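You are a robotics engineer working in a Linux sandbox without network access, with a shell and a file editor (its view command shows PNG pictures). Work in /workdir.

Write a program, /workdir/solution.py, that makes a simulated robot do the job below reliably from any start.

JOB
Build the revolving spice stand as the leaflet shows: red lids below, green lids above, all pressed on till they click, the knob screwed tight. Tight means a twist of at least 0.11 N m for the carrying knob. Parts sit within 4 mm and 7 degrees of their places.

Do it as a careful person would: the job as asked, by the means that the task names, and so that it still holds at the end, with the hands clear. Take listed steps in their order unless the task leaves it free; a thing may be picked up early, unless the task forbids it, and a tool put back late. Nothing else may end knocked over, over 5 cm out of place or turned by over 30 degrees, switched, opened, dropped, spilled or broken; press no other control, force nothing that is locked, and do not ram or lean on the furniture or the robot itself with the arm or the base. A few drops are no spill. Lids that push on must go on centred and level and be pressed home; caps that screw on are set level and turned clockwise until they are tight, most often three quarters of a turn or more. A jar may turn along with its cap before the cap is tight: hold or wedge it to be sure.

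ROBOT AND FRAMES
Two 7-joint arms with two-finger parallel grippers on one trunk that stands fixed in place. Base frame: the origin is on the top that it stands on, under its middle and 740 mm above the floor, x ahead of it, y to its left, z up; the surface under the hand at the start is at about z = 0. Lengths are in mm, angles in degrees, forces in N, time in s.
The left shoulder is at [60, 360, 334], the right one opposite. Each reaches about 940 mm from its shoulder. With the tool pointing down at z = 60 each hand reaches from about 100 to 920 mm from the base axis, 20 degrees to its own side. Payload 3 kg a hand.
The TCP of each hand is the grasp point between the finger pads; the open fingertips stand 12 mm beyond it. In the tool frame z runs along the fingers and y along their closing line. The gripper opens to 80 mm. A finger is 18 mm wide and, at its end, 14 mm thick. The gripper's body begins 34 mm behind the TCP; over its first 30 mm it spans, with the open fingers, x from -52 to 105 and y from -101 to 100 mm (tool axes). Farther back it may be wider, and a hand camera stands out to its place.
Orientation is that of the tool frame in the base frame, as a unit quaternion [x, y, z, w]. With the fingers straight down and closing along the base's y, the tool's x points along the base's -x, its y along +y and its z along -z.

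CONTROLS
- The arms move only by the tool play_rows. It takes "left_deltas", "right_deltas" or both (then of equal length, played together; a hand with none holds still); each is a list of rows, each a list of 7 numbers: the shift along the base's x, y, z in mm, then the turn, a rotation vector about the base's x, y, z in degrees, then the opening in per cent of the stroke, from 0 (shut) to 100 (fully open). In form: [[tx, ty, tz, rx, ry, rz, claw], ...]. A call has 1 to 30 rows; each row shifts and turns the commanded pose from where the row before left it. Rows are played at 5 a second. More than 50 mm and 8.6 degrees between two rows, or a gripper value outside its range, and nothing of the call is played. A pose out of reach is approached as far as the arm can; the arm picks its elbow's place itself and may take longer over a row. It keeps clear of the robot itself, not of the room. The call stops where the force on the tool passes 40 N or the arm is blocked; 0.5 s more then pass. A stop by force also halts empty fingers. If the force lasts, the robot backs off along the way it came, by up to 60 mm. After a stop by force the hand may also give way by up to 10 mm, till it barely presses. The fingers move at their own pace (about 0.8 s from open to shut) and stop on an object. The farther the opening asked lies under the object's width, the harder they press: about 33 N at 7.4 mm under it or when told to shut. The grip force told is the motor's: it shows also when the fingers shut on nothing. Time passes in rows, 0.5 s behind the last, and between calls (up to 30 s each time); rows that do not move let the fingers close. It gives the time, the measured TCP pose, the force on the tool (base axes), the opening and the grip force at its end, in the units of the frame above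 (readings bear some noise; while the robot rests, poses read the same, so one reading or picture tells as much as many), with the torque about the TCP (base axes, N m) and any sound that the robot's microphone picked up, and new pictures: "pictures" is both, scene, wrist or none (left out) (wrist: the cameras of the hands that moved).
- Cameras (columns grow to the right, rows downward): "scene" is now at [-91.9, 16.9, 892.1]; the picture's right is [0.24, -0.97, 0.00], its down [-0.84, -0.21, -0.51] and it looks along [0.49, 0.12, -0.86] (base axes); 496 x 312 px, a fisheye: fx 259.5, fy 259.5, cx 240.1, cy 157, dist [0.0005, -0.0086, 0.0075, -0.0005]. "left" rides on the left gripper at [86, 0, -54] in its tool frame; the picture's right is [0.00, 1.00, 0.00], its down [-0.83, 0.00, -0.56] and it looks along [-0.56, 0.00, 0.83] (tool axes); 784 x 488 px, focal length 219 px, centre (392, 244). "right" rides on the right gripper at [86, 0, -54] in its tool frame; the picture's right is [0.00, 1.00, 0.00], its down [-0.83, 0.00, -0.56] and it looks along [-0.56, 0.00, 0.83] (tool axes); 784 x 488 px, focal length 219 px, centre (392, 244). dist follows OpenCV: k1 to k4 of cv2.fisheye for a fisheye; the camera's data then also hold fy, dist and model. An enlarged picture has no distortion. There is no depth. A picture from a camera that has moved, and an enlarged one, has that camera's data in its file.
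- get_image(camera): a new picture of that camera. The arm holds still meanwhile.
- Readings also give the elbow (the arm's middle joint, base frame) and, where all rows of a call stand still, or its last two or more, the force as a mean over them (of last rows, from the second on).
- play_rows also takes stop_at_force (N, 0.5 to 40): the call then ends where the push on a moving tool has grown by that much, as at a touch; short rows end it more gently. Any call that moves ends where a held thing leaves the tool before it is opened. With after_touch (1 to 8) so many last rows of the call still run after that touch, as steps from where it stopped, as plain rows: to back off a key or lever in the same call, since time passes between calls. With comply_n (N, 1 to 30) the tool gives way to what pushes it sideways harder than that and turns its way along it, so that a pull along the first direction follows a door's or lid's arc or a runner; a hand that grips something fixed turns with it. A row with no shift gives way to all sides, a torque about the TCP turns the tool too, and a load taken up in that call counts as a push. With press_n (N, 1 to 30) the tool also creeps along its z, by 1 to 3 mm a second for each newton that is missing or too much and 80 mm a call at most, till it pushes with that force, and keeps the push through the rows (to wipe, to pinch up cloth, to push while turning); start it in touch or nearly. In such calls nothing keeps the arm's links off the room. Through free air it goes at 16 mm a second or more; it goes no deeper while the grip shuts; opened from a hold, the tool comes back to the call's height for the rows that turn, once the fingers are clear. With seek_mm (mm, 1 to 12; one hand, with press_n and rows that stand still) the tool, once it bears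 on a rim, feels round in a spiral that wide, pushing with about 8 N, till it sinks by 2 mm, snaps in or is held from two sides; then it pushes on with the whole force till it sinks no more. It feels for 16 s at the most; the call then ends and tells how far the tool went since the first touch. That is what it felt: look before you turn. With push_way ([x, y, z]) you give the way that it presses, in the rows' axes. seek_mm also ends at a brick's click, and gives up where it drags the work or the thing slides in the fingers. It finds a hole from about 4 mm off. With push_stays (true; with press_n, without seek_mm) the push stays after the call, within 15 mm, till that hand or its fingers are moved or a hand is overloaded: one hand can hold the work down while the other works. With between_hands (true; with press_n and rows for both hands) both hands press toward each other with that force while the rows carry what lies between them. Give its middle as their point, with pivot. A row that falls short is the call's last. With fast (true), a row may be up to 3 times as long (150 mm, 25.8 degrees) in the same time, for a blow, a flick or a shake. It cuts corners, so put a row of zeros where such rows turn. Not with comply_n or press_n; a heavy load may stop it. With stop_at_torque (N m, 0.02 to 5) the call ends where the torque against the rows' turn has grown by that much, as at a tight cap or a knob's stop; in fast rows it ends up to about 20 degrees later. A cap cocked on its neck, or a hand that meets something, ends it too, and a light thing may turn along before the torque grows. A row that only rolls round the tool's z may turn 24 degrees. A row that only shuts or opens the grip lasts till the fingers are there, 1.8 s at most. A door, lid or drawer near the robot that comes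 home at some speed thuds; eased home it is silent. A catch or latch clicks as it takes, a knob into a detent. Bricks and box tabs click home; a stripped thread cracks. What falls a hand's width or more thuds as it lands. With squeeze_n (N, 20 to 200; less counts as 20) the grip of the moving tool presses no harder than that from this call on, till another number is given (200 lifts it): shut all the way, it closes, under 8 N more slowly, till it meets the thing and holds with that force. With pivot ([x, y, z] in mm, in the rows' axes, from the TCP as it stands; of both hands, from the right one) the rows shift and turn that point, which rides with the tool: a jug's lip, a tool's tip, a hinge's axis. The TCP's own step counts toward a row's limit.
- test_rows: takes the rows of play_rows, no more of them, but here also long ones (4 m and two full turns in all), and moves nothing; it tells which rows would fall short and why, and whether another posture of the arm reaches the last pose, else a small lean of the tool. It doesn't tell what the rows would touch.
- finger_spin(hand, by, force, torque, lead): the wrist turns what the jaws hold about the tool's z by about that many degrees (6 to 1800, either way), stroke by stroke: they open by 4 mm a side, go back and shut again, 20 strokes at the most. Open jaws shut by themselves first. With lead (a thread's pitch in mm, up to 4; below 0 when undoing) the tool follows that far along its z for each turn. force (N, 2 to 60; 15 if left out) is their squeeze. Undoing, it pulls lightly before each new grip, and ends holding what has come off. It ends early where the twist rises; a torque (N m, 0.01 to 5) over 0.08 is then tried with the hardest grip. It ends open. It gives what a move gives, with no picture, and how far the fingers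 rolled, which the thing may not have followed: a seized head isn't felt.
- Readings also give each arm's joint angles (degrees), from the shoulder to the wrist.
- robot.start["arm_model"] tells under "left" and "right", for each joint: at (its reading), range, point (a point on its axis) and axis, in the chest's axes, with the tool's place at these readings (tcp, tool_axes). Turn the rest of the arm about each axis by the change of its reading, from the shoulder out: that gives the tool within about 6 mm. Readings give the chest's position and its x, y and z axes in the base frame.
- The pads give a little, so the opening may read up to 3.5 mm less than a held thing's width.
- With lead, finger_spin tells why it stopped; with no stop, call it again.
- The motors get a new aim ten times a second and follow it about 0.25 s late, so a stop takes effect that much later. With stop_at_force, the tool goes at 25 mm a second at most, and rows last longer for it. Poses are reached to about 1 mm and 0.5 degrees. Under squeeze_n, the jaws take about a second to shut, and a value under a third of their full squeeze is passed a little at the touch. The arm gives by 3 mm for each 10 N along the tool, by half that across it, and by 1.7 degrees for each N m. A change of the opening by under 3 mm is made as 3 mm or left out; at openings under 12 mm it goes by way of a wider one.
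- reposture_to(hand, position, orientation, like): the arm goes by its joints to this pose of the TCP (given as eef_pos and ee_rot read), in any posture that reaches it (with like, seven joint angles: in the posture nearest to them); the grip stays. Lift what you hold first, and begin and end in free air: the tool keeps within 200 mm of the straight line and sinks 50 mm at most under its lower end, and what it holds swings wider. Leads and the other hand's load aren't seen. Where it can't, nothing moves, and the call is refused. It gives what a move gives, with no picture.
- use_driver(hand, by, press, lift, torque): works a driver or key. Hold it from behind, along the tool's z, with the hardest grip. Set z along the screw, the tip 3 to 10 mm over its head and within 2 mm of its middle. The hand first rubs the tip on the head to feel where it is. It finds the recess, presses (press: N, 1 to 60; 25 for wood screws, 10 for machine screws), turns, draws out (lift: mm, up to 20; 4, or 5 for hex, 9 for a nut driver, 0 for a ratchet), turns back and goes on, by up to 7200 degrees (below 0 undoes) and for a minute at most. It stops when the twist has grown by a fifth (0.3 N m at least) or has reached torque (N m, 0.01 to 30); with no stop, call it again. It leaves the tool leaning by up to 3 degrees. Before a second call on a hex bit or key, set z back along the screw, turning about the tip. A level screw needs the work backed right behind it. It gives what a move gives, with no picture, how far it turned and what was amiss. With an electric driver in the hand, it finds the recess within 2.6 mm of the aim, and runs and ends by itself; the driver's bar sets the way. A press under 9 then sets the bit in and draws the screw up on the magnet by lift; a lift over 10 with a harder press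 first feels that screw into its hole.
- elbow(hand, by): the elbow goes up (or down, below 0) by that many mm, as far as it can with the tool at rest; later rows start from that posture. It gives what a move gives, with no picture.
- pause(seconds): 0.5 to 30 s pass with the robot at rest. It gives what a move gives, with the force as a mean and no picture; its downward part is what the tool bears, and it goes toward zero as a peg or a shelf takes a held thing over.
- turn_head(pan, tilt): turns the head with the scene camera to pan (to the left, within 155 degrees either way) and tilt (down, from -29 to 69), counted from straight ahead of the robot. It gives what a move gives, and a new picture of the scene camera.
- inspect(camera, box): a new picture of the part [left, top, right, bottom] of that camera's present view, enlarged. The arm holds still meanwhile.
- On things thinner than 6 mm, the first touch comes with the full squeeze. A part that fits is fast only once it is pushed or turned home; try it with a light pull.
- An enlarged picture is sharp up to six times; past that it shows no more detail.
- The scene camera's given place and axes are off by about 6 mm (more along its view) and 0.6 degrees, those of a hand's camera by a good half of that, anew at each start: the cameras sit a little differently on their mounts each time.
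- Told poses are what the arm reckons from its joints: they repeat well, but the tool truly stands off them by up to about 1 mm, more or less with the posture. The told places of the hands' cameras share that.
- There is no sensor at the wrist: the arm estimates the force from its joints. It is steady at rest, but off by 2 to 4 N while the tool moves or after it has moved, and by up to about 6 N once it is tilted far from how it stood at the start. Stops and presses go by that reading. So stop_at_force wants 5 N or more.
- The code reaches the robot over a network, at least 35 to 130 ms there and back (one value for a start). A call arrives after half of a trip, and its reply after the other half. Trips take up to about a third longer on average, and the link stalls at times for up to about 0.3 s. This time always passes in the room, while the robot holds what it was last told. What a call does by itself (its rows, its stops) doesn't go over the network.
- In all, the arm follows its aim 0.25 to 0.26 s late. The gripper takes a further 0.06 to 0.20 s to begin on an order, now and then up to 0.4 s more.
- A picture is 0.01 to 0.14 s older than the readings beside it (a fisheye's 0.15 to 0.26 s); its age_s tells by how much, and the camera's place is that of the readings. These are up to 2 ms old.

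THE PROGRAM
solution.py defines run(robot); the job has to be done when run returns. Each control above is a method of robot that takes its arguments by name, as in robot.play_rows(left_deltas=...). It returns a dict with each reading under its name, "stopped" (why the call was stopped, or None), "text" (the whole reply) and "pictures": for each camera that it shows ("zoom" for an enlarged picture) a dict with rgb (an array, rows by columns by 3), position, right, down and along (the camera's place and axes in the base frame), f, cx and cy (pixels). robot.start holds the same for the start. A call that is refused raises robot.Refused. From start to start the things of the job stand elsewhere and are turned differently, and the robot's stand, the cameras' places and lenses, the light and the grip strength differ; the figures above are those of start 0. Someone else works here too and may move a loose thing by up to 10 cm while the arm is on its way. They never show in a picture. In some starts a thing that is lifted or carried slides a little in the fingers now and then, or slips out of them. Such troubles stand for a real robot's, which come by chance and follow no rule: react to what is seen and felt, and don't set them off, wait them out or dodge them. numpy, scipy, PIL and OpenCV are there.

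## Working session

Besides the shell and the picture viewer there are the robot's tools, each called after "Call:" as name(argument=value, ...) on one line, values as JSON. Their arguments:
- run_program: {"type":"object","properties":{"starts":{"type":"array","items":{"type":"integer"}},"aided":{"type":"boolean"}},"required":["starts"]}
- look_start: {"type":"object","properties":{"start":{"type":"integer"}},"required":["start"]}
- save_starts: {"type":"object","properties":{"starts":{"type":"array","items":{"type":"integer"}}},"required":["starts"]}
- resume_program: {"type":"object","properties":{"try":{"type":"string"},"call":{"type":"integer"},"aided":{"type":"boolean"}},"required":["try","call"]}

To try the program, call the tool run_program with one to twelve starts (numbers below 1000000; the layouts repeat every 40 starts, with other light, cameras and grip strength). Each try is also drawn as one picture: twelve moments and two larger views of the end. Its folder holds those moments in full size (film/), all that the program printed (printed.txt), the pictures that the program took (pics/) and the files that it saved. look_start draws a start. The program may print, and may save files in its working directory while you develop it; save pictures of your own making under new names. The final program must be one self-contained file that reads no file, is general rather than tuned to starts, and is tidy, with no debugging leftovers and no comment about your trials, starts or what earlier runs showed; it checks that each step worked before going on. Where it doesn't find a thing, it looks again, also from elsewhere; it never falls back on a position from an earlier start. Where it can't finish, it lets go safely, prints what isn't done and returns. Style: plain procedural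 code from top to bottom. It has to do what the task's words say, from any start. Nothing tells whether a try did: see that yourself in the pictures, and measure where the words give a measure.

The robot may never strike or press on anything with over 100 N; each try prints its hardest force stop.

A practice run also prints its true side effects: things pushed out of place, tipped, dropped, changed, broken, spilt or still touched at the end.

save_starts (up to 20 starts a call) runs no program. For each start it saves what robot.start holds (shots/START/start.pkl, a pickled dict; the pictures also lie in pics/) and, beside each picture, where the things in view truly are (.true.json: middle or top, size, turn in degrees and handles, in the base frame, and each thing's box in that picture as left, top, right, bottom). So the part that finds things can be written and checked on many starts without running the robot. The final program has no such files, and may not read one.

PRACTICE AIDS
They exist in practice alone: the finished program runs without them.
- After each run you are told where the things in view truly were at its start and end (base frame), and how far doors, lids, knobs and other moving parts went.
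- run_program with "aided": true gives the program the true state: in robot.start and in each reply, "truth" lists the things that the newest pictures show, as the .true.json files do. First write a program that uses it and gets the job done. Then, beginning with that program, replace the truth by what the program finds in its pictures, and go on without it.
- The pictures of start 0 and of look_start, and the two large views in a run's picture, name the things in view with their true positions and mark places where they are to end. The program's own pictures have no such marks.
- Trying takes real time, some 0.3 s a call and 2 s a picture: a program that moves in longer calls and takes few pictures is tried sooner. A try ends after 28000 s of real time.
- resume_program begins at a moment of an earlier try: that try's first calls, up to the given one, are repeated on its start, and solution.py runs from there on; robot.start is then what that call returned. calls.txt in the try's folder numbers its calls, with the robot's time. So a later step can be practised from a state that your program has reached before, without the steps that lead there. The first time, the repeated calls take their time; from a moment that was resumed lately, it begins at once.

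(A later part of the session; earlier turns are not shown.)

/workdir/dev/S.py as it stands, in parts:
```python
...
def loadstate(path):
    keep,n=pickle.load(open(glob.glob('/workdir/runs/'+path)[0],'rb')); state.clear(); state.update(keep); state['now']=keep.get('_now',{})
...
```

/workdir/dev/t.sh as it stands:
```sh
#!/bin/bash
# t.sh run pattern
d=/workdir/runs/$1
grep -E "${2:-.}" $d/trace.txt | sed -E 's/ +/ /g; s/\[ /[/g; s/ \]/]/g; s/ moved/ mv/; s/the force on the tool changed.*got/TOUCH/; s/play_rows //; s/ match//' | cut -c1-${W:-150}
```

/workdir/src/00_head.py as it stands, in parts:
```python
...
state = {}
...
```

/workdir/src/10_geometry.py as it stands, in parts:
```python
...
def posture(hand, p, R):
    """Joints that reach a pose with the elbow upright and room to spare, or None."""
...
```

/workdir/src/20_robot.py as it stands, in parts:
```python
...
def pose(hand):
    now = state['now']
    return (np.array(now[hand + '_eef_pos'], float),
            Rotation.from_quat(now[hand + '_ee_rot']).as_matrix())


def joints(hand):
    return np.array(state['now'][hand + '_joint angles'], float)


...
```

Call:
run_program(starts=[120,121,122,123,124,125,126,127,128,129,130,131], aided=true)

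```text
start 120: the program ran to its end; ended at 1292 s after 887 calls; force stops 0; side effects: none; picture: runs/050_start120/film.png
truly, at the start (base frame, mm): spice stand foot middle [355.0, 66.0, 81.0], turned -66.0 degrees; jar carousel middle [489.0, 263.0, 15.0], turned -88.0 degrees; spice jar middle [515.0, 131.0, 34.0], turned 132.0 degrees; spice jar middle [495.0, 471.0, 34.0], turned -15.0 degrees; spice jar middle [347.0, 480.0, 34.0], turned -37.0 degrees; spice jar middle [542.0, 401.0, 34.0], turned -83.0 degrees; jar carousel middle [642.0, -35.0, 15.0], turned -114.0 degrees; spice jar middle [383.0, -358.0, 34.0], turned 92.0 degrees; spice jar middle [408.0, -486.0, 34.0], turned 41.0 degrees; spice jar middle [453.0, -314.0, 34.0], turned -92.0 degrees; spice jar middle [232.0, -266.0, 34.0], turned -19.0 degrees; spacer tube middle [390.0, 408.0, 35.0], turned 180.0 degrees; jar lid middle [308.0, -102.0, 9.0], turned -1.0 degrees; jar lid middle [211.0, -16.0, 9.0], turned -125.0 degrees; jar lid middle [237.0, 455.0, 9.0], turned -36.0 degrees; jar lid middle [477.0, -88.0, 9.0], turned -137.0 degrees
truly, at the end (base frame, mm): spice stand foot middle [355.0, 66.0, 81.0], turned -66.0 degrees; jar carousel middle [355.0, 67.0, 135.0], turned -69.0 degrees; spice jar middle [404.0, 45.0, 158.0], turned -39.0 degrees; spice jar middle [305.0, 88.0, 158.0], turned 133.0 degrees; spice jar middle [330.0, 19.0, 58.0], turned -127.0 degrees; jar carousel middle [354.0, 67.0, 35.0], turned -71.0 degrees; spice jar middle [377.0, 115.0, 158.0], turned 141.0 degrees; spice jar middle [306.0, 91.0, 58.0], turned -169.0 degrees; spice jar middle [333.0, 18.0, 158.0], turned 35.0 degrees; spice jar middle [402.0, 43.0, 58.0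], turned -62.0 degrees; jar lid middle [330.0, 19.0, 91.0], turned -154.0 degrees; jar lid middle [402.0, 43.0, 91.0], turned -125.0 degrees; jar lid middle [404.0, 45.0, 191.0], turned -57.0 degrees; jar lid middle [377.0, 115.0, 191.0], turned 55.0 degrees; jar lid middle [305.0, 88.0, 191.0], turned 148.0 degrees; jar lid middle [333.0, 18.0, 191.0], turned -40.0 degrees
Looking again: the right hand lost its load.
Planning anew: the left hand finds no way to the jar.
Looking again: the right hand lost its load.
The stand is built and its knob is tight.

start 121: the program ran to its end; ended at 1097 s after 856 calls; force stops 0; side effects: none; picture: runs/050_start121/film.png
truly, at the start (base frame, mm): spice stand foot middle [383.0, -38.0, 81.0], turned -88.0 degrees; jar carousel middle [466.0, 173.0, 15.0], turned -163.0 degrees; spice jar middle [455.0, 478.0, 34.0], turned -141.0 degrees; spice jar middle [487.0, 375.0, 34.0], turned 30.0 degrees; spice jar middle [219.0, 269.0, 34.0], turned -89.0 degrees; spice jar middle [190.0, 342.0, 34.0], turned -80.0 degrees; jar carousel middle [490.0, -215.0, 15.0], turned -90.0 degrees; spice jar middle [179.0, -393.0, 34.0], turned 56.0 degrees; spice jar middle [380.0, -352.0, 34.0], turned 7.0 degrees; spice jar middle [356.0, -163.0, 34.0], turned 64.0 degrees; spice jar middle [595.0, -357.0, 34.0], turned 48.0 degrees; spacer tube middle [502.0, -22.0, 35.0], turned -154.0 degrees; jar lid middle [323.0, -254.0, 9.0], turned -174.0 degrees; jar lid middle [607.0, -59.0, 9.0], turned -162.0 degrees; jar lid middle [354.0, 371.0, 9.0], turned 11.0 degrees; jar lid middle [286.0, 134.0, 9.0], turned -146.0 degrees
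truly, at the end (base frame, mm): spice stand foot middle [382.0, -39.0, 81.0], turned -88.0 degrees; jar carousel middle [383.0, -38.0, 135.0], turned -142.0 degrees; spice jar middle [437.0, -45.0, 158.0], turned -149.0 degrees; spice jar middle [374.0, -90.0, 58.0], turned -55.0 degrees; spice jar middle [390.0, 15.0, 158.0], turned 23.0 degrees; spice jar middle [329.0, -31.0, 158.0], turned 122.0 degrees; jar carousel middle [383.0, -38.0, 35.0], turned -54.0 degrees; spice jar middle [377.0, -91.0, 158.0], turned -162.0 degrees; spice jar middle [391.0, 15.0, 58.0], turned 57.0 degrees; spice jar middle [330.0, -30.0, 58.0], turned -21.0 degrees; spice jar middle [435.0, -47.0, 58.0], turned 21.0 degrees; spacer tube middle [383.0, -38.0, 85.0], turned 132.0 degrees; jar lid middle [330.0, -30.0, 91.0], turned 132.0 degrees; jar lid middle [391.0, 15.0, 91.0], turned -156.0 degrees; jar lid middle [374.0, -90.0, 91.0], turned -14.0 degrees; jar lid middle [435.0, -47.0, 91.0], turned 129.0 degrees
Planning anew: the left hand finds no way to the jar.
Planning anew: the left hand finds no way to the jar.
Planning anew: the left hand finds no way to the jar.
The stand is built and its knob is tight.

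start 122: the program ran to its end; ended at 1379 s after 1028 calls; force stops 0; side effects: none; picture: runs/050_start122/film.png
truly, at the start (base frame, mm): spice stand foot middle [359.0, 66.0, 81.0], turned -9.0 degrees; jar carousel middle [483.0, 268.0, 15.0], turned -89.0 degrees; spice jar middle [222.0, 469.0, 34.0], turned -95.0 degrees; spice jar middle [348.0, 210.0, 34.0], turned 175.0 degrees; spice jar middle [306.0, 346.0, 34.0], turned 166.0 degrees; spice jar middle [497.0, 461.0, 34.0], turned -19.0 degrees; jar carousel middle [659.0, -108.0, 15.0], turned -109.0 degrees; spice jar middle [493.0, -170.0, 34.0], turned -64.0 degrees; spice jar middle [333.0, -414.0, 34.0], turned 71.0 degrees; spice jar middle [516.0, -342.0, 34.0], turned 128.0 degrees; spice jar middle [450.0, -436.0, 34.0], turned 79.0 degrees; spacer tube middle [553.0, 401.0, 35.0], turned -120.0 degrees; jar lid middle [544.0, 42.0, 9.0], turned -7.0 degrees; jar lid middle [100.0, 37.0, 9.0], turned 68.0 degrees; jar lid middle [126.0, 199.0, 9.0], turned -4.0 degrees; jar lid middle [292.0, -188.0, 9.0], turned -68.0 degrees
truly, at the end (base frame, mm): spice stand foot middle [359.0, 66.0, 81.0], turned -9.0 degrees; jar carousel middle [359.0, 67.0, 135.0], turned -75.0 degrees; spice jar middle [332.0, 20.0, 158.0], turned 85.0 degrees; spice jar middle [386.0, 114.0, 158.0], turned 22.0 degrees; spice jar middle [312.0, 93.0, 58.0], turned -133.0 degrees; spice jar middle [332.0, 19.0, 58.0], turned -79.0 degrees; jar carousel middle [359.0, 67.0, 35.0], turned -74.0 degrees; spice jar middle [405.0, 40.0, 58.0], turned 162.0 degrees; spice jar middle [313.0, 93.0, 158.0], turned -138.0 degrees; spice jar middle [406.0, 41.0, 158.0], turned 167.0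 degrees; jar lid middle [405.0, 40.0, 91.0], turned -38.0 degrees; jar lid middle [332.0, 19.0, 91.0], turned -49.0 degrees; jar lid middle [386.0, 114.0, 191.0], turned 120.0 degrees; jar lid middle [313.0, 93.0, 191.0], turned 3.0 degrees; jar lid middle [406.0, 41.0, 191.0], turned 29.0 degrees; jar lid middle [332.0, 20.0, 191.0], turned -151.0 degrees
Looking again: the right hand stopped short: it strayed from its way.
Looking again: the right hand stopped short: it strayed from its way.
Looking again: the right hand stopped short: it strayed from its way.
Planning anew: the right hand finds no way to the green lid.
The stand is built and its knob is tight.

start 123: the program ran to its end; ended at 1144 s after 723 calls; force stops 0; side effects: none; picture: runs/050_start123/film.png
truly, at the start (base frame, mm): spice stand foot middle [348.0, 84.0, 81.0], turned -89.0 degrees; jar carousel middle [485.0, 260.0, 15.0], turned -90.0 degrees; spice jar middle [402.0, 433.0, 34.0], turned -11.0 degrees; spice jar middle [537.0, 392.0, 34.0], turned 14.0 degrees; spice jar middle [486.0, 465.0, 34.0], turned 154.0 degrees; jar carousel middle [613.0, -6.0, 15.0], turned -98.0 degrees; spice jar middle [339.0, -34.0, 34.0], turned 133.0 degrees; spice jar middle [582.0, -296.0, 34.0], turned -110.0 degrees; spice jar middle [460.0, -122.0, 34.0], turned -33.0 degrees; spice jar middle [122.0, -175.0, 34.0], turned -36.0 degrees; jar lid middle [234.0, 215.0, 9.0], turned -151.0 degrees; jar lid middle [259.0, -201.0, 9.0], turned 50.0 degrees; jar lid middle [470.0, 571.0, 9.0], turned -113.0 degrees; jar lid middle [272.0, -294.0, 9.0], turned -158.0 degrees; jar lid middle [171.0, 29.0, 9.0], turned 75.0 degrees; jar lid middle [232.0, 349.0,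 9.0], turned -163.0 degrees
truly, at the end (base frame, mm): spice stand foot middle [347.0, 84.0, 81.0], turned -90.0 degrees; jar carousel middle [348.0, 83.0, 135.0], turned -75.0 degrees; spice jar middle [375.0, 129.0, 158.0], turned -73.0 degrees; spice jar middle [394.0, 55.0, 158.0], turned -15.0 degrees; spice jar middle [321.0, 37.0, 158.0], turned 36.0 degrees; spice jar middle [392.0, 56.0, 58.0], turned 46.0 degrees; jar carousel middle [347.0, 84.0, 35.0], turned -76.0 degrees; spice jar middle [318.0, 38.0, 58.0], turned 147.0 degrees; spice jar middle [374.0, 129.0, 58.0], turned -36.0 degrees; spice jar middle [300.0, 111.0, 58.0], turned 71.0 degrees; spice jar middle [301.0, 109.0, 158.0], turned 158.0 degrees; spacer tube middle [347.0, 83.0, 85.0], turned 44.0 degrees; jar lid middle [374.0, 129.0, 91.0], turned 134.0 degrees; jar lid middle [300.0, 111.0, 91.0], turned -10.0 degrees; jar lid middle [392.0, 56.0, 91.0], turned -177.0 degrees; jar lid middle [318.0, 38.0, 91.0], turned -130.0 degrees
The stand is built and its knob is tight.

start 124: the program ran to its end; ended at 1044 s after 677 calls; force stops 0; side effects: none; picture: runs/050_start124/film.png
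truly, at the start (base frame, mm): spice stand foot middle [379.0, 86.0, 81.0], turned -86.0 degrees; jar carousel middle [501.0, 283.0, 15.0], turned -98.0 degrees; spice jar middle [298.0, 545.0, 34.0], turned -145.0 degrees; spice jar middle [277.0, 217.0, 34.0], turned 156.0 degrees; spice jar middle [441.0, 435.0, 34.0], turned 180.0 degrees; spice jar middle [539.0, 569.0, 34.0], turned 141.0 degrees; jar carousel middle [545.0, -112.0, 15.0], turned -78.0 degrees; spice jar middle [563.0, 33.0, 34.0], turned 24.0 degrees; spice jar middle [371.0, -365.0, 34.0], turned -79.0 degrees; spice jar middle [499.0, -336.0, 34.0], turned 106.0 degrees; spice jar middle [222.0, -390.0, 34.0], turned 44.0 degrees; spacer tube middle [213.0, 53.0, 35.0], turned -74.0 degrees; jar lid middle [202.0, -25.0, 9.0], turned -40.0 degrees; jar lid middle [144.0, 80.0, 9.0], turned 85.0 degrees; jar lid middle [538.0, 472.0, 9.0], turned 153.0 degrees; jar lid middle [529.0, -264.0, 9.0], turned 110.0 degrees
truly, at the end (base frame, mm): spice stand foot middle [379.0, 86.0, 81.0], turned -86.0 degrees; jar carousel middle [379.0, 87.0, 135.0], turned -73.0 degrees; spice jar middle [353.0, 40.0, 158.0], turned 80.0 degrees; spice jar middle [332.0, 114.0, 58.0], turned -144.0 degrees; spice jar middle [332.0, 112.0, 158.0], turned -178.0 degrees; spice jar middle [405.0, 133.0, 158.0], turned 67.0 degrees; jar carousel middle [379.0, 87.0, 35.0], turned -75.0 degrees; spice jar middle [425.0, 61.0, 58.0], turned 38.0 degrees; spice jar middle [352.0, 41.0, 58.0], turned 177.0 degrees; spice jar middle [405.0, 133.0, 58.0], turned 151.0 degrees; spice jar middle [425.0, 61.0, 158.0], turned 15.0 degrees; spacer tube middle [379.0, 86.0, 85.0], turned -44.0 degrees; jar lid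 middle [405.0, 133.0, 91.0], turned -55.0 degrees; jar lid middle [352.0, 41.0, 91.0], turned 160.0 degrees; jar lid middle [332.0, 114.0, 91.0], turned 4.0 degrees; jar lid middle [425.0, 61.0, 91.0], turned 155.0 degrees
The stand is built and its knob is tight.

start 125: the program ran to its end; ended at 1121 s after 709 calls; force stops 0; side effects: none; picture: runs/050_start125/film.png
truly, at the start (base frame, mm): spice stand foot middle [334.0, -131.0, 81.0], turned -77.0 degrees; jar carousel middle [423.0, 55.0, 15.0], turned -93.0 degrees; spice jar middle [288.0, -7.0, 34.0], turned -112.0 degrees; spice jar middle [264.0, 167.0, 34.0], turned 118.0 degrees; spice jar middle [429.0, 291.0, 34.0], turned -64.0 degrees; spice jar middle [226.0, 394.0, 34.0], turned 118.0 degrees; jar carousel middle [613.0, -219.0, 15.0], turned -96.0 degrees; spice jar middle [652.0, -382.0, 34.0], turned -122.0 degrees; spice jar middle [262.0, -298.0, 34.0], turned 56.0 degrees; spice jar middle [361.0, -387.0, 34.0], turned 96.0 degrees; spice jar middle [213.0, -381.0, 34.0], turned 26.0 degrees; spacer tube middle [205.0, -166.0, 35.0], turned 65.0 degrees; jar lid middle [473.0, -175.0, 9.0], turned -157.0 degrees; jar lid middle [460.0, -495.0, 9.0], turned 124.0 degrees; jar lid middle [165.0, 243.0, 9.0], turned 172.0 degrees; jar lid middle [348.0, -462.0, 9.0], turned 134.0 degrees
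truly, at the end (base frame, mm): spice stand foot middle [334.0, -131.0, 81.0], turned -78.0 degrees; jar carousel middle [334.0, -131.0, 135.0], turned -104.0 degrees; spice jar middle [361.0, -178.0, 58.0], turned -94.0 degrees; spice jar middle [308.0, -84.0, 58.0], turned 138.0 degrees; spice jar middle [380.0, -104.0, 158.0], turned -108.0 degrees; spice jar middle [361.0, -176.0, 158.0], turned 59.0 degrees; jar carousel middle [334.0, -131.0, 35.0], turned 165.0 degrees; spice jar middle [381.0, -105.0, 58.0], turned -105.0 degrees; spice jar middle [307.0, -85.0, 158.0], turned 146.0 degrees; spice jar middle [288.0, -157.0, 58.0], turned 131.0 degrees; spice jar middle [288.0, -159.0, 158.0], turned -138.0 degrees; spacer tube middle [334.0, -131.0, 85.0], turned 98.0 degrees; jar lid middle [361.0, -178.0, 91.0], turned -146.0 degrees; jar lid middle [288.0, -157.0, 91.0], turned -48.0 degrees; jar lid middle [308.0, -84.0, 91.0], turned -132.0 degrees; jar lid middle [361.0, -176.0, 191.0], turned 114.0 degrees
The stand is built and its knob is tight.

start 126: the program ran to its end; ended at 1474 s after 1067 calls; force stops 0; side effects: none; picture: runs/050_start126/film.png
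truly, at the start (base frame, mm): spice stand foot middle [409.0, -221.0, 81.0], turned -98.0 degrees; jar carousel middle [477.0, 94.0, 15.0], turned -94.0 degrees; spice jar middle [217.0, 284.0, 34.0], turned -163.0 degrees; spice jar middle [519.0, 388.0, 34.0], turned -18.0 degrees; spice jar middle [328.0, 130.0, 34.0], turned 40.0 degrees; spice jar middle [493.0, -79.0, 34.0], turned -11.0 degrees; jar carousel middle [666.0, -238.0, 15.0], turned -81.0 degrees; spice jar middle [419.0, -347.0, 34.0], turned 70.0 degrees; spice jar middle [317.0, -387.0, 34.0], turned -5.0 degrees; spice jar middle [315.0, -580.0, 34.0], turned 62.0 degrees; spice jar middle [414.0, -543.0, 34.0], turned 163.0 degrees; spacer tube middle [252.0, -334.0, 35.0], turned -118.0 degrees; jar lid middle [307.0, 36.0, 9.0], turned -4.0 degrees; jar lid middle [146.0, -43.0, 9.0], turned -164.0 degrees; jar lid middle [412.0, 368.0, 9.0], turned -54.0 degrees; jar lid middle [269.0, -228.0, 9.0], turned 136.0 degrees
truly, at the end (base frame, mm): spice stand foot middle [404.0, -220.0, 81.0], turned -105.0 degrees; jar carousel middle [403.0, -220.0, 135.0], turned -80.0 degrees; spice jar middle [373.0, -265.0, 158.0], turned 85.0 degrees; spice jar middle [435.0, -177.0, 58.0], turned 54.0 degrees; spice jar middle [360.0, -188.0, 58.0], turned -111.0 degrees; jar carousel middle [403.0, -220.0, 35.0], turned 9.0 degrees; spice jar middle [449.0, -251.0, 158.0], turned 104.0 degrees; spice jar middle [360.0, -190.0, 158.0], turned 136.0 degrees; spice jar middle [434.0, -176.0, 158.0], turned 129.0 degrees; jar lid middle [435.0, -177.0, 91.0], turned -22.0 degrees; jar lid middle [360.0, -188.0, 91.0], turned 166.0 degrees; jar lid middle [360.0, -190.0, 191.0], turned 98.0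 degrees; jar lid middle [449.0, -251.0, 191.0], turned 58.0 degrees; jar lid middle [373.0, -265.0, 191.0], turned 170.0 degrees; jar lid middle [434.0, -176.0, 191.0], turned 86.0 degrees; carrying knob middle [404.0, -220.0, 189.0], turned 57.0 degrees
Looking again: the right hand lost its load.
Looking again: the red lid is not where it was.
Looking again: the left hand lost its load.
Looking again: the right hand lost its load.
The stand is built and its knob is tight.

start 127: the program ran to its end; ended at 1190 s after 864 calls; force stops 0; side effects: none; picture: runs/050_start127/film.png
truly, at the start (base frame, mm): spice stand foot middle [397.0, 173.0, 81.0], turned -103.0 degrees; jar carousel middle [485.0, 360.0, 15.0], turned -90.0 degrees; spice jar middle [373.0, 534.0, 34.0], turned -59.0 degrees; spice jar middle [310.0, 635.0, 34.0], turned -63.0 degrees; spice jar middle [530.0, 647.0, 34.0], turned 74.0 degrees; jar carousel middle [520.0, -41.0, 15.0], turned -100.0 degrees; spice jar middle [69.0, 94.0, 34.0], turned -168.0 degrees; spice jar middle [158.0, -93.0, 34.0], turned 79.0 degrees; spice jar middle [551.0, 97.0, 34.0], turned -14.0 degrees; spice jar middle [499.0, -224.0, 34.0], turned -131.0 degrees; spacer tube middle [541.0, 188.0, 35.0], turned 65.0 degrees; jar lid middle [264.0, 189.0, 9.0], turned -43.0 degrees; jar lid middle [240.0, -51.0, 9.0], turned 25.0 degrees; jar lid middle [487.0, 529.0, 9.0], turned 26.0 degrees; jar lid middle [364.0, -32.0, 9.0], turned -13.0 degrees; jar lid middle [407.0, -316.0, 9.0], turned -118.0 degrees
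truly, at the end (base frame, mm): spice stand foot middle [397.0, 173.0, 81.0], turned -103.0 degrees; jar carousel middle [398.0, 173.0, 135.0], turned -73.0 degrees; spice jar middle [422.0, 221.0, 158.0], turned -133.0 degrees; spice jar middle [351.0, 198.0, 158.0], turned 60.0 degrees; spice jar middle [445.0, 148.0, 158.0], turned -121.0 degrees; spice jar middle [371.0, 127.0, 58.0], turned 0.0 degrees; jar carousel middle [397.0, 173.0, 35.0], turned -74.0 degrees; spice jar middle [373.0, 127.0, 158.0], turned 134.0 degrees; spice jar middle [443.0, 147.0, 58.0], turned 66.0 degrees; spice jar middle [350.0, 200.0, 58.0], turned 73.0 degrees; spice jar middle [422.0, 220.0, 58.0], turned -101.0 degrees; spacer tube middle [398.0, 173.0, 85.0], turned 20.0 degrees; jar lid middle [350.0, 200.0, 91.0], turned 124.0 degrees; jar lid middle [371.0, 127.0, 91.0], turned 42.0 degrees; jar lid middle [443.0, 147.0, 91.0], turned -3.0 degrees; jar lid middle [422.0, 220.0, 91.0], turned -11.0 degrees
Planning anew: the left hand finds no way to the green lid.
Planning anew: the right hand finds no way to the green lid.
The stand is built and its knob is tight.

start 128: the program ran to its end; ended at 1308 s after 858 calls; force stops 0; side effects: none; picture: runs/050_start128/film.png
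truly, at the start (base frame, mm): spice stand foot middle [309.0, -16.0, 81.0], turned -177.0 degrees; jar carousel middle [497.0, 267.0, 15.0], turned -178.0 degrees; spice jar middle [362.0, 474.0, 34.0], turned -158.0 degrees; spice jar middle [538.0, 413.0, 34.0], turned 54.0 degrees; spice jar middle [272.0, 529.0, 34.0], turned -150.0 degrees; spice jar middle [420.0, 575.0, 34.0], turned 4.0 degrees; jar carousel middle [492.0, -133.0, 15.0], turned -90.0 degrees; spice jar middle [273.0, -166.0, 34.0], turned -65.0 degrees; spice jar middle [632.0, -139.0, 34.0], turned -145.0 degrees; spice jar middle [386.0, -398.0, 34.0], turned -166.0 degrees; spice jar middle [479.0, -390.0, 34.0], turned 125.0 degrees; spacer tube middle [116.0, -151.0, 35.0], turned 79.0 degrees; jar lid middle [481.0, 3.0, 9.0], turned -31.0 degrees; jar lid middle [128.0, -46.0, 9.0], turned -116.0 degrees; jar lid middle [346.0, 282.0, 9.0], turned -60.0 degrees; jar lid middle [241.0, -347.0, 9.0], turned 58.0 degrees
truly, at the end (base frame, mm): spice stand foot middle [376.0, 37.0, 81.0], turned -179.0 degrees; jar carousel middle [376.0, 37.0, 135.0], turned 167.0 degrees; spice jar middle [348.0, 82.0, 158.0], turned 173.0 degrees; spice jar middle [405.0, -8.0, 158.0], turned 10.0 degrees; spice jar middle [331.0, 8.0, 158.0], turned 29.0 degrees; spice jar middle [422.0, 65.0, 158.0], turned -117.0 degrees; jar carousel middle [376.0, 37.0, 35.0], turned 163.0 degrees; spice jar middle [328.0, 12.0, 58.0], turned -65.0 degrees; spice jar middle [423.0, 63.0, 58.0], turned -55.0 degrees; spice jar middle [401.0, -10.0, 58.0], turned 57.0 degrees; spice jar middle [350.0, 84.0, 58.0], turned -137.0 degrees; spacer tube middle [376.0, 37.0, 85.0], turned -42.0 degrees; jar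 lid middle [350.0, 84.0, 91.0], turned 177.0 degrees; jar lid middle [401.0, -10.0, 91.0], turned 153.0 degrees; jar lid middle [423.0, 63.0, 91.0], turned -106.0 degrees; jar lid middle [328.0, 12.0, 91.0], turned -35.0 degrees
Looking again: the stand has been moved.
The stand is built and its knob is tight.

start 129: the program ran to its end; ended at 1245 s after 794 calls; force stops 0; side effects: none; picture: runs/050_start129/film.png
truly, at the start (base frame, mm): spice stand foot middle [370.0, -114.0, 81.0], turned -106.0 degrees; jar carousel middle [486.0, 92.0, 15.0], turned -92.0 degrees; spice jar middle [466.0, 397.0, 34.0], turned 85.0 degrees; spice jar middle [361.0, 364.0, 34.0], turned 57.0 degrees; spice jar middle [237.0, 199.0, 34.0], turned 54.0 degrees; spice jar middle [340.0, 196.0, 34.0], turned 141.0 degrees; jar carousel middle [676.0, -222.0, 15.0], turned -77.0 degrees; spice jar middle [480.0, -377.0, 34.0], turned 148.0 degrees; spice jar middle [652.0, -433.0, 34.0], turned 30.0 degrees; spice jar middle [540.0, -452.0, 34.0], turned 30.0 degrees; spice jar middle [209.0, -387.0, 34.0], turned 94.0 degrees; spacer tube middle [90.0, -151.0, 35.0], turned 78.0 degrees; jar lid middle [539.0, -51.0, 9.0], turned -19.0 degrees; jar lid middle [529.0, -129.0, 9.0], turned 115.0 degrees; jar lid middle [203.0, -4.0, 9.0], turned 110.0 degrees; jar lid middle [279.0, -373.0, 9.0], turned -111.0 degrees
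truly, at the end (base frame, mm): spice stand foot middle [370.0, -114.0, 81.0], turned -106.0 degrees; jar carousel middle [370.0, -114.0, 135.0], turned -144.0 degrees; spice jar middle [318.0, -102.0, 58.0], turned -51.0 degrees; spice jar middle [424.0, -124.0, 158.0], turned -42.0 degrees; spice jar middle [362.0, -167.0, 158.0], turned 13.0 degrees; spice jar middle [358.0, -167.0, 58.0], turned 114.0 degrees; jar carousel middle [370.0, -114.0, 35.0], turned 33.0 degrees; spice jar middle [378.0, -62.0, 158.0], turned -161.0 degrees; spice jar middle [381.0, -60.0, 58.0], turned 168.0 degrees; spice jar middle [423.0, -125.0, 58.0], turned 122.0 degrees; spice jar middle [316.0, -106.0, 158.0], turned -125.0 degrees; spacer tube middle [371.0, -114.0, 85.0], turned -87.0 degrees; jar lid middle [381.0, -60.0, 91.0], turned 15.0 degrees; jar lid middle [318.0, -102.0, 91.0], turned 87.0 degrees; jar lid middle [423.0, -125.0, 91.0], turned 126.0 degrees; jar lid middle [358.0, -167.0, 91.0], turned -155.0 degrees
Looking again: the right hand lost its load.
The stand is built and its knob is tight.

start 130: the program ran to its end; ended at 1035 s after 705 calls; force stops 0; side effects: none; picture: runs/050_start130/film.png
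truly, at the start (base frame, mm): spice stand foot middle [376.0, -143.0, 81.0], turned -169.0 degrees; jar carousel middle [411.0, 58.0, 15.0], turned -88.0 degrees; spice jar middle [285.0, 188.0, 34.0], turned -156.0 degrees; spice jar middle [337.0, 312.0, 34.0], turned 74.0 degrees; spice jar middle [549.0, 271.0, 34.0], turned -72.0 degrees; spice jar middle [359.0, 207.0, 34.0], turned -56.0 degrees; jar carousel middle [657.0, -234.0, 15.0], turned -6.0 degrees; spice jar middle [509.0, -488.0, 34.0], turned 151.0 degrees; spice jar middle [351.0, -476.0, 34.0], turned 38.0 degrees; spice jar middle [542.0, -395.0, 34.0], turned -106.0 degrees; spice jar middle [511.0, -591.0, 34.0], turned 180.0 degrees; spacer tube middle [188.0, -193.0, 35.0], turned 147.0 degrees; jar lid middle [213.0, 304.0, 9.0], turned 174.0 degrees; jar lid middle [275.0, -4.0, 9.0], turned -132.0 degrees; jar lid middle [157.0, -128.0, 9.0], turned -104.0 degrees; jar lid middle [354.0, -562.0, 9.0], turned 143.0 degrees
truly, at the end (base frame, mm): spice stand foot middle [376.0, -143.0, 81.0], turned -169.0 degrees; jar carousel middle [376.0, -143.0, 35.0], turned -102.0 degrees; spice jar middle [331.0, -171.0, 158.0], turned 148.0 degrees; spice jar middle [346.0, -97.0, 158.0], turned 78.0 degrees; spice jar middle [406.0, -187.0, 58.0], turned -132.0 degrees; spice jar middle [331.0, -171.0, 58.0], turned 158.0 degrees; jar carousel middle [376.0, -142.0, 135.0], turned -11.0 degrees; spice jar middle [421.0, -112.0, 58.0], turned 169.0 degrees; spice jar middle [406.0, -187.0, 158.0], turned -4.0 degrees; spice jar middle [347.0, -98.0, 58.0], turned 2.0 degrees; spice jar middle [421.0, -112.0, 158.0], turned -132.0 degrees; spacer tube middle [376.0, -142.0, 85.0],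 turned 166.0 degrees; jar lid middle [347.0, -98.0, 91.0], turned -109.0 degrees; jar lid middle [406.0, -187.0, 91.0], turned -114.0 degrees; jar lid middle [331.0, -171.0, 91.0], turned 168.0 degrees; jar lid middle [421.0, -112.0, 91.0], turned -108.0 degrees
The stand is built and its knob is tight.

start 131: the program ran to its end; ended at 1418 s after 917 calls; force stops 0; side effects: none; picture: runs/050_start131/film.png
truly, at the start (base frame, mm): spice stand foot middle [386.0, -35.0, 81.0], turned -83.0 degrees; jar carousel middle [436.0, 173.0, 15.0], turned -102.0 degrees; spice jar middle [530.0, -120.0, 34.0], turned 155.0 degrees; spice jar middle [337.0, 418.0, 34.0], turned -70.0 degrees; spice jar middle [528.0, 443.0, 34.0], turned -101.0 degrees; spice jar middle [513.0, 350.0, 34.0], turned 175.0 degrees; jar carousel middle [510.0, -261.0, 15.0], turned -95.0 degrees; spice jar middle [268.0, -509.0, 34.0], turned -39.0 degrees; spice jar middle [363.0, -473.0, 34.0], turned -16.0 degrees; spice jar middle [583.0, -550.0, 34.0], turned -28.0 degrees; spice jar middle [669.0, -375.0, 34.0], turned -27.0 degrees; spacer tube middle [541.0, 34.0, 35.0], turned -133.0 degrees; jar lid middle [217.0, 85.0, 9.0], turned -122.0 degrees; jar lid middle [201.0, -80.0, 9.0], turned 18.0 degrees; jar lid middle [249.0, 162.0, 9.0], turned -70.0 degrees; jar lid middle [227.0, -192.0, 9.0], turned -123.0 degrees
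truly, at the end (base frame, mm): spice stand foot middle [385.0, -35.0, 81.0], turned -84.0 degrees; jar carousel middle [385.0, -35.0, 35.0], turned 35.0 degrees; spice jar middle [332.0, -26.0, 58.0], turned 84.0 degrees; spice jar middle [332.0, -27.0, 158.0], turned -125.0 degrees; spice jar middle [376.0, -88.0, 58.0], turned -128.0 degrees; jar carousel middle [384.0, -34.0, 135.0], turned -54.0 degrees; spice jar middle [376.0, -87.0, 158.0], turned -62.0 degrees; spice jar middle [393.0, 18.0, 158.0], turned 51.0 degrees; spice jar middle [437.0, -42.0, 158.0], turned -159.0 degrees; spice jar middle [437.0, -44.0, 58.0], turned -67.0 degrees; jar lid middle [376.0, -88.0, 91.0], turned -65.0 degrees; jar lid middle [376.0, -87.0, 191.0], turned -19.0 degrees; jar lid middle [437.0, -42.0, 191.0], turned 46.0 degrees; jar lid middle [332.0, -27.0, 191.0], turned -49.0 degrees; jar lid middle [393.0, 18.0, 191.0], turned -15.0 degrees; carrying knob middle [385.0, -35.0, 189.0], turned -105.0 degrees
Looking again: the right hand lost its load.
Looking again: the right hand lost its load.
Looking again: the right hand lost its load.
The stand is built and its knob is tight.
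```

```bash
cd /workdir; W=230 dev/t.sh 050_start122 'PICK green lid right|REFUSED|FAILED|strayed|leant|touch.*arm|press' | grep -v TOUCH | cut -c1-200 | head -20; echo; W=150 dev/t.sh 050_start126 'fit .* carousel 0.* p \[40|PICK|finger_spin' | awk '/carousel 0/{x=$8" "$9; gsub(/\[/,"",x); split(x,a," "); if (px!="" && ((a[1]-px)^2+(a[2]-py)^2)>1.7) print last" -> "$0; px=a[1]; py=a[2]} /PICK/{last=$0} /finger_spin/{print}' | cut -c1-230
```

```text
[588 t=804] PICK green lid right [216.72 230.07 -0.31] tilt 15 cpu 80
[608 t=822] FAILED the right hand stopped short: it strayed from its way
[661 t=876] PICK green lid right [216.21 229.57 -0.29] tilt 15 cpu 86
[677 t=889] FAILED the right hand stopped short: it strayed from its way
[731 t=943] PICK green lid right [216.45 230.31 -0.22] tilt 15 cpu 92
[758 t=960] FAILED the right hand stopped short: it strayed from its way
[812 t=1021] PICK green lid right [215.95 230.27 -0.19] tilt 15 cpu 101
[914 t=1021] FAILED the right hand finds no way to the green lid
[914 t=1021] PICK green lid right [214.53 102.78 -0.26] tilt 15 cpu 116
[935 t=1072] PICK green lid right [215.95 230.27 -0.19] tilt 30 cpu 118

[1052 t=1350] finger_spin left {'by': 1800, 'force': 15, 'torque': 0.17, 'lead': 1.25} p [404.2, -220.6, 220.9] F [1.0, -0.1, 0.5] T [-0.12, 0.16, -0.
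[1053 t=1380] finger_spin left {'by': 360, 'force': 15, 'torque': 0.17, 'lead': 1.25} p [404.2, -219.0, 220.8] F [2.6, 0.3, 1.2] T [-0.16, 0.34, 0.05]
[1054 t=1410] finger_spin left {'by': 360, 'force': 15, 'torque': 0.17, 'lead': 1.25} p [403.8, -219.7, 219.1] F [0.8, -0.1, 2.0] T [-0.12, 0.31, -0.0
[1055 t=1448] finger_spin left {'by': 360, 'force': 15, 'torque': 0.17, 'lead': 1.25} p [402.8, -220.2, 216.8] F [1.9, -0.9, 0.2] T [0.05, 0.34, -0.15
[1056 t=1461] finger_spin left {'by': 90, 'force': 15, 'torque': 0.17, 'lead': 1.25} p [402.9, -220.3, 216.5] F [1.6, -1.3, 0.0] T [0.02, 0.22, 0.02] 
```

```bash
cd /workdir && W=420 dev/t.sh 050_start122 . | awk -F'[[ ]' '($2>=600 && $2<=608) || ($2>=754 && $2<=758)' | grep -v SAVED | cut -c1-330; python3 - <<'E'
import sys; sys.path.insert(0,'dev')
from S import *
for n in (608,677,758):
    loadstate('050_start122/failed_%d.pkl'%n); p,R=pose('right'); print(n,joints('right'),p,'aim',state['aim']['right'][0],state['now']['right_elbow'],state['now']['right_ft_force'],bool(state['load']['right']),posture('right',p,R))
E
grep 'finger_spin' runs/050_start126/trace.txt | sed -E 's/.*\| //' | cut -c1-220; W=100 dev/t.sh 050_start126 'fit .* carousel 0.* p \[40' | awk 'NR%6==1' | cut -c1-70 | head
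```

```text
[600 t=812] test_rows right {} p None F None T None open None | right hand would fall short: row 27 (row 27: the arm would meet the robot's body; short by 47.0 mm and 0.0 degrees; no clear posture reaches the last pose from here; it does with the tool turned by [-11.0, 11.0, 0.0] degrees about the base axes)
[601 t=812] test_rows right {} p None F None T None open None | right hand would fall short: row 26 (row 26: the arm would meet the robot's body; short by 47.0 mm and 0.0 degrees; no clear posture reaches the last pose from here; it does with the tool turned by [-11.0, 11.0, 0.0] degrees about the base axes)
[602 t=812] test_rows right {} p None F None T None open None | right hand would fall short: row 27 (row 27: the arm would meet the robot's body; short by 47.0 mm and 0.0 degrees; no clear posture reaches the last pose from here; it does with the tool turned by [-11.0, 11.0, 0.0] degrees about the base axes)
[603 t=812] test_rows right {} p None F None T None open None | right hand would fall short: row 27 (row 27: the arm would meet the robot's body; short by 47.0 mm and 0.0 degrees; no clear posture reaches the last pose from here; it does with the tool turned by [-11.0, 11.0, 0.0] degrees about the base axes)
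[604 t=812] test_rows right {} p None F None T None open None | right hand would fall short: row 28 (row 28: the arm would meet the other arm; short by 4.0 mm and 0.0 degrees; another posture of the arm reaches the last pose)
[605 t=812] test_rows right {} p None F None T None open None | right hand would fall short: row 27 (row 27: the arm would meet the other arm; short by 7.0 mm and 0.0 degrees; another posture of the arm reaches the last pose)
[606 t=812] test_rows right {} p None F None T None open None | right hand would fall short: row 27 (row 27: the arm would meet the other arm; short by 4.0 mm and 1.0 degrees; another posture of the arm reaches the last pose)
[608 t=822] right {} p [218.7, 227.2, 95.4] F [2.1, 0.5, -0.7] T [-0.11, 0.14, 0.09] open 62.8 | right hand out of reach, approached as far as the arm can: row 30 (row 30: the arm would meet the other arm; short by 7.0 mm and 0.0 degrees)
[608 t=822] FAILED the right hand stopped short: it strayed from its way
[754 t=943] test_rows right {} p None F None T None open None | right hand would fall short: row 19 (row 19: the arm would meet the robot's body; short by 68.0 mm and 0.0 degrees; no clear posture reaches the last pose from here; it does with the tool turned by [14.0, 4.0, 4.0] degrees about the base axes)
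[755 t=943] test_rows right {} p None F None T None open None | right hand would fall short: row 20 (row 20: the arm would meet the robot's body; short by 31.0 mm and 0.0 degrees; no clear posture reaches the last pose from here; it does with the tool turned by [14.0, 4.0, 4.0] degrees about the base axes)
[758 t=960] right {} p [218.8, 227.1, 96.9] F [1.2, -0.3, -1.4] T [0.13, 0.1, 0.12] open 61.8 | right hand out of reach, approached as far as the arm can: row 3 (row 3: the arm would meet the other arm; short by 8.0 mm and 0.0 degrees)
[758 t=960] FAILED the right hand stopped short: it strayed from its way
608 [ 49.9  33.7  28.3 113.5 -47.   42.3 -69.2] [218.7 227.2  95.4] aim [218.7 227.2  95.4] [182.1, -154.2, 557.0] [2.1, 0.5, -0.7] False [ 76.79  29.69   0.   115.55 -25.92  34.47 -82.  ]
677 [ 66.3  29.9  10.7 115.1 -34.5  36.8 -76.3] [219.3 226.1  97.9] aim [219.3 226.1  97.9] [138.0, -145.0, 568.0] [2.7, 2.1, -0.3] False [ 76.66  29.27   0.   115.81 -26.79  34.54 -81.  ]
758 [ 66.6  30.1  10.5 114.9 -34.8  37.  -75.7] [218.8 227.1  96.9] aim [218.8 227.1  96.9] [137.0, -144.1, 567.1] [1.2, -0.3, -1.4] False [ 76.86  29.5    0.   115.65 -26.56  34.6  -81.  ]
fingers rolled: 1100.0 / strokes: 7
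fingers rolled: 360.0 / strokes: 3
fingers rolled: 360.0 / strokes: 3
fingers rolled: 313.0 / strokes: 4 / stopped: the twist at the wrist rose to the torque asked for
fingers rolled: 1.0 / strokes: 2 / stopped: the twist at the wrist rose to the torque asked for
```

```bash
cd /workdir; ls; wc -l src/*.py; cat build.sh; tail -c 300 src/40_vision.py | cat -A | tail -8; head -c 200 src/50_survey.py | cat -A | head -5
```

```text
build.sh
dev
pics
runs
shots
solution.py
src
src_bak3
src_bak4
src_bak5
src_bak6
src_bak7
src_bak8
start0
tmp
   35 src/00_head.py
   53 src/05_parts.py
  105 src/10_geometry.py
  107 src/20_robot.py
  161 src/30_room.py
  267 src/40_vision.py
  235 src/50_survey.py
  346 src/60_handling.py
  198 src/65_fallen.py
  244 src/70_steps.py
   77 src/80_begin.py
 1828 total
#!/bin/bash
# build.sh [experiment.py [state.pkl]]
cd /workdir
if [ -z "$1" ]; then cat src/*.py > solution.py; exit; fi
cat src/*.py dev/dbg.py > solution.py
if [ -n "$2" ]; then python3 -c "
import sys,base64,zlib
print('BLOB=%r'%base64.b64encode(zlib.compress(open('$2','rb').read())))" >> solution.py; fi
cat $1 >> solution.py
python3 -c "import ast;ast.parse(open('solution.py').read())"
s(misses, [0, 0, 0, 0, 0, 0, *carousel['p'][:2], bearing(carousel['R'][:, 0])])$
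    if abs(result.fun[:-6]).max() > 2:$
        raise Failed(f'the views of the {hand} camera do not agree')$
    state['camera fix'][hand] = state['camera fix'][hand] + result.x[:6]$
    state['calibrated'].append(hand)$
$
$
$
$
# ------------------------------------------------------ surveying the table$
$
CELL = 3.0$
```

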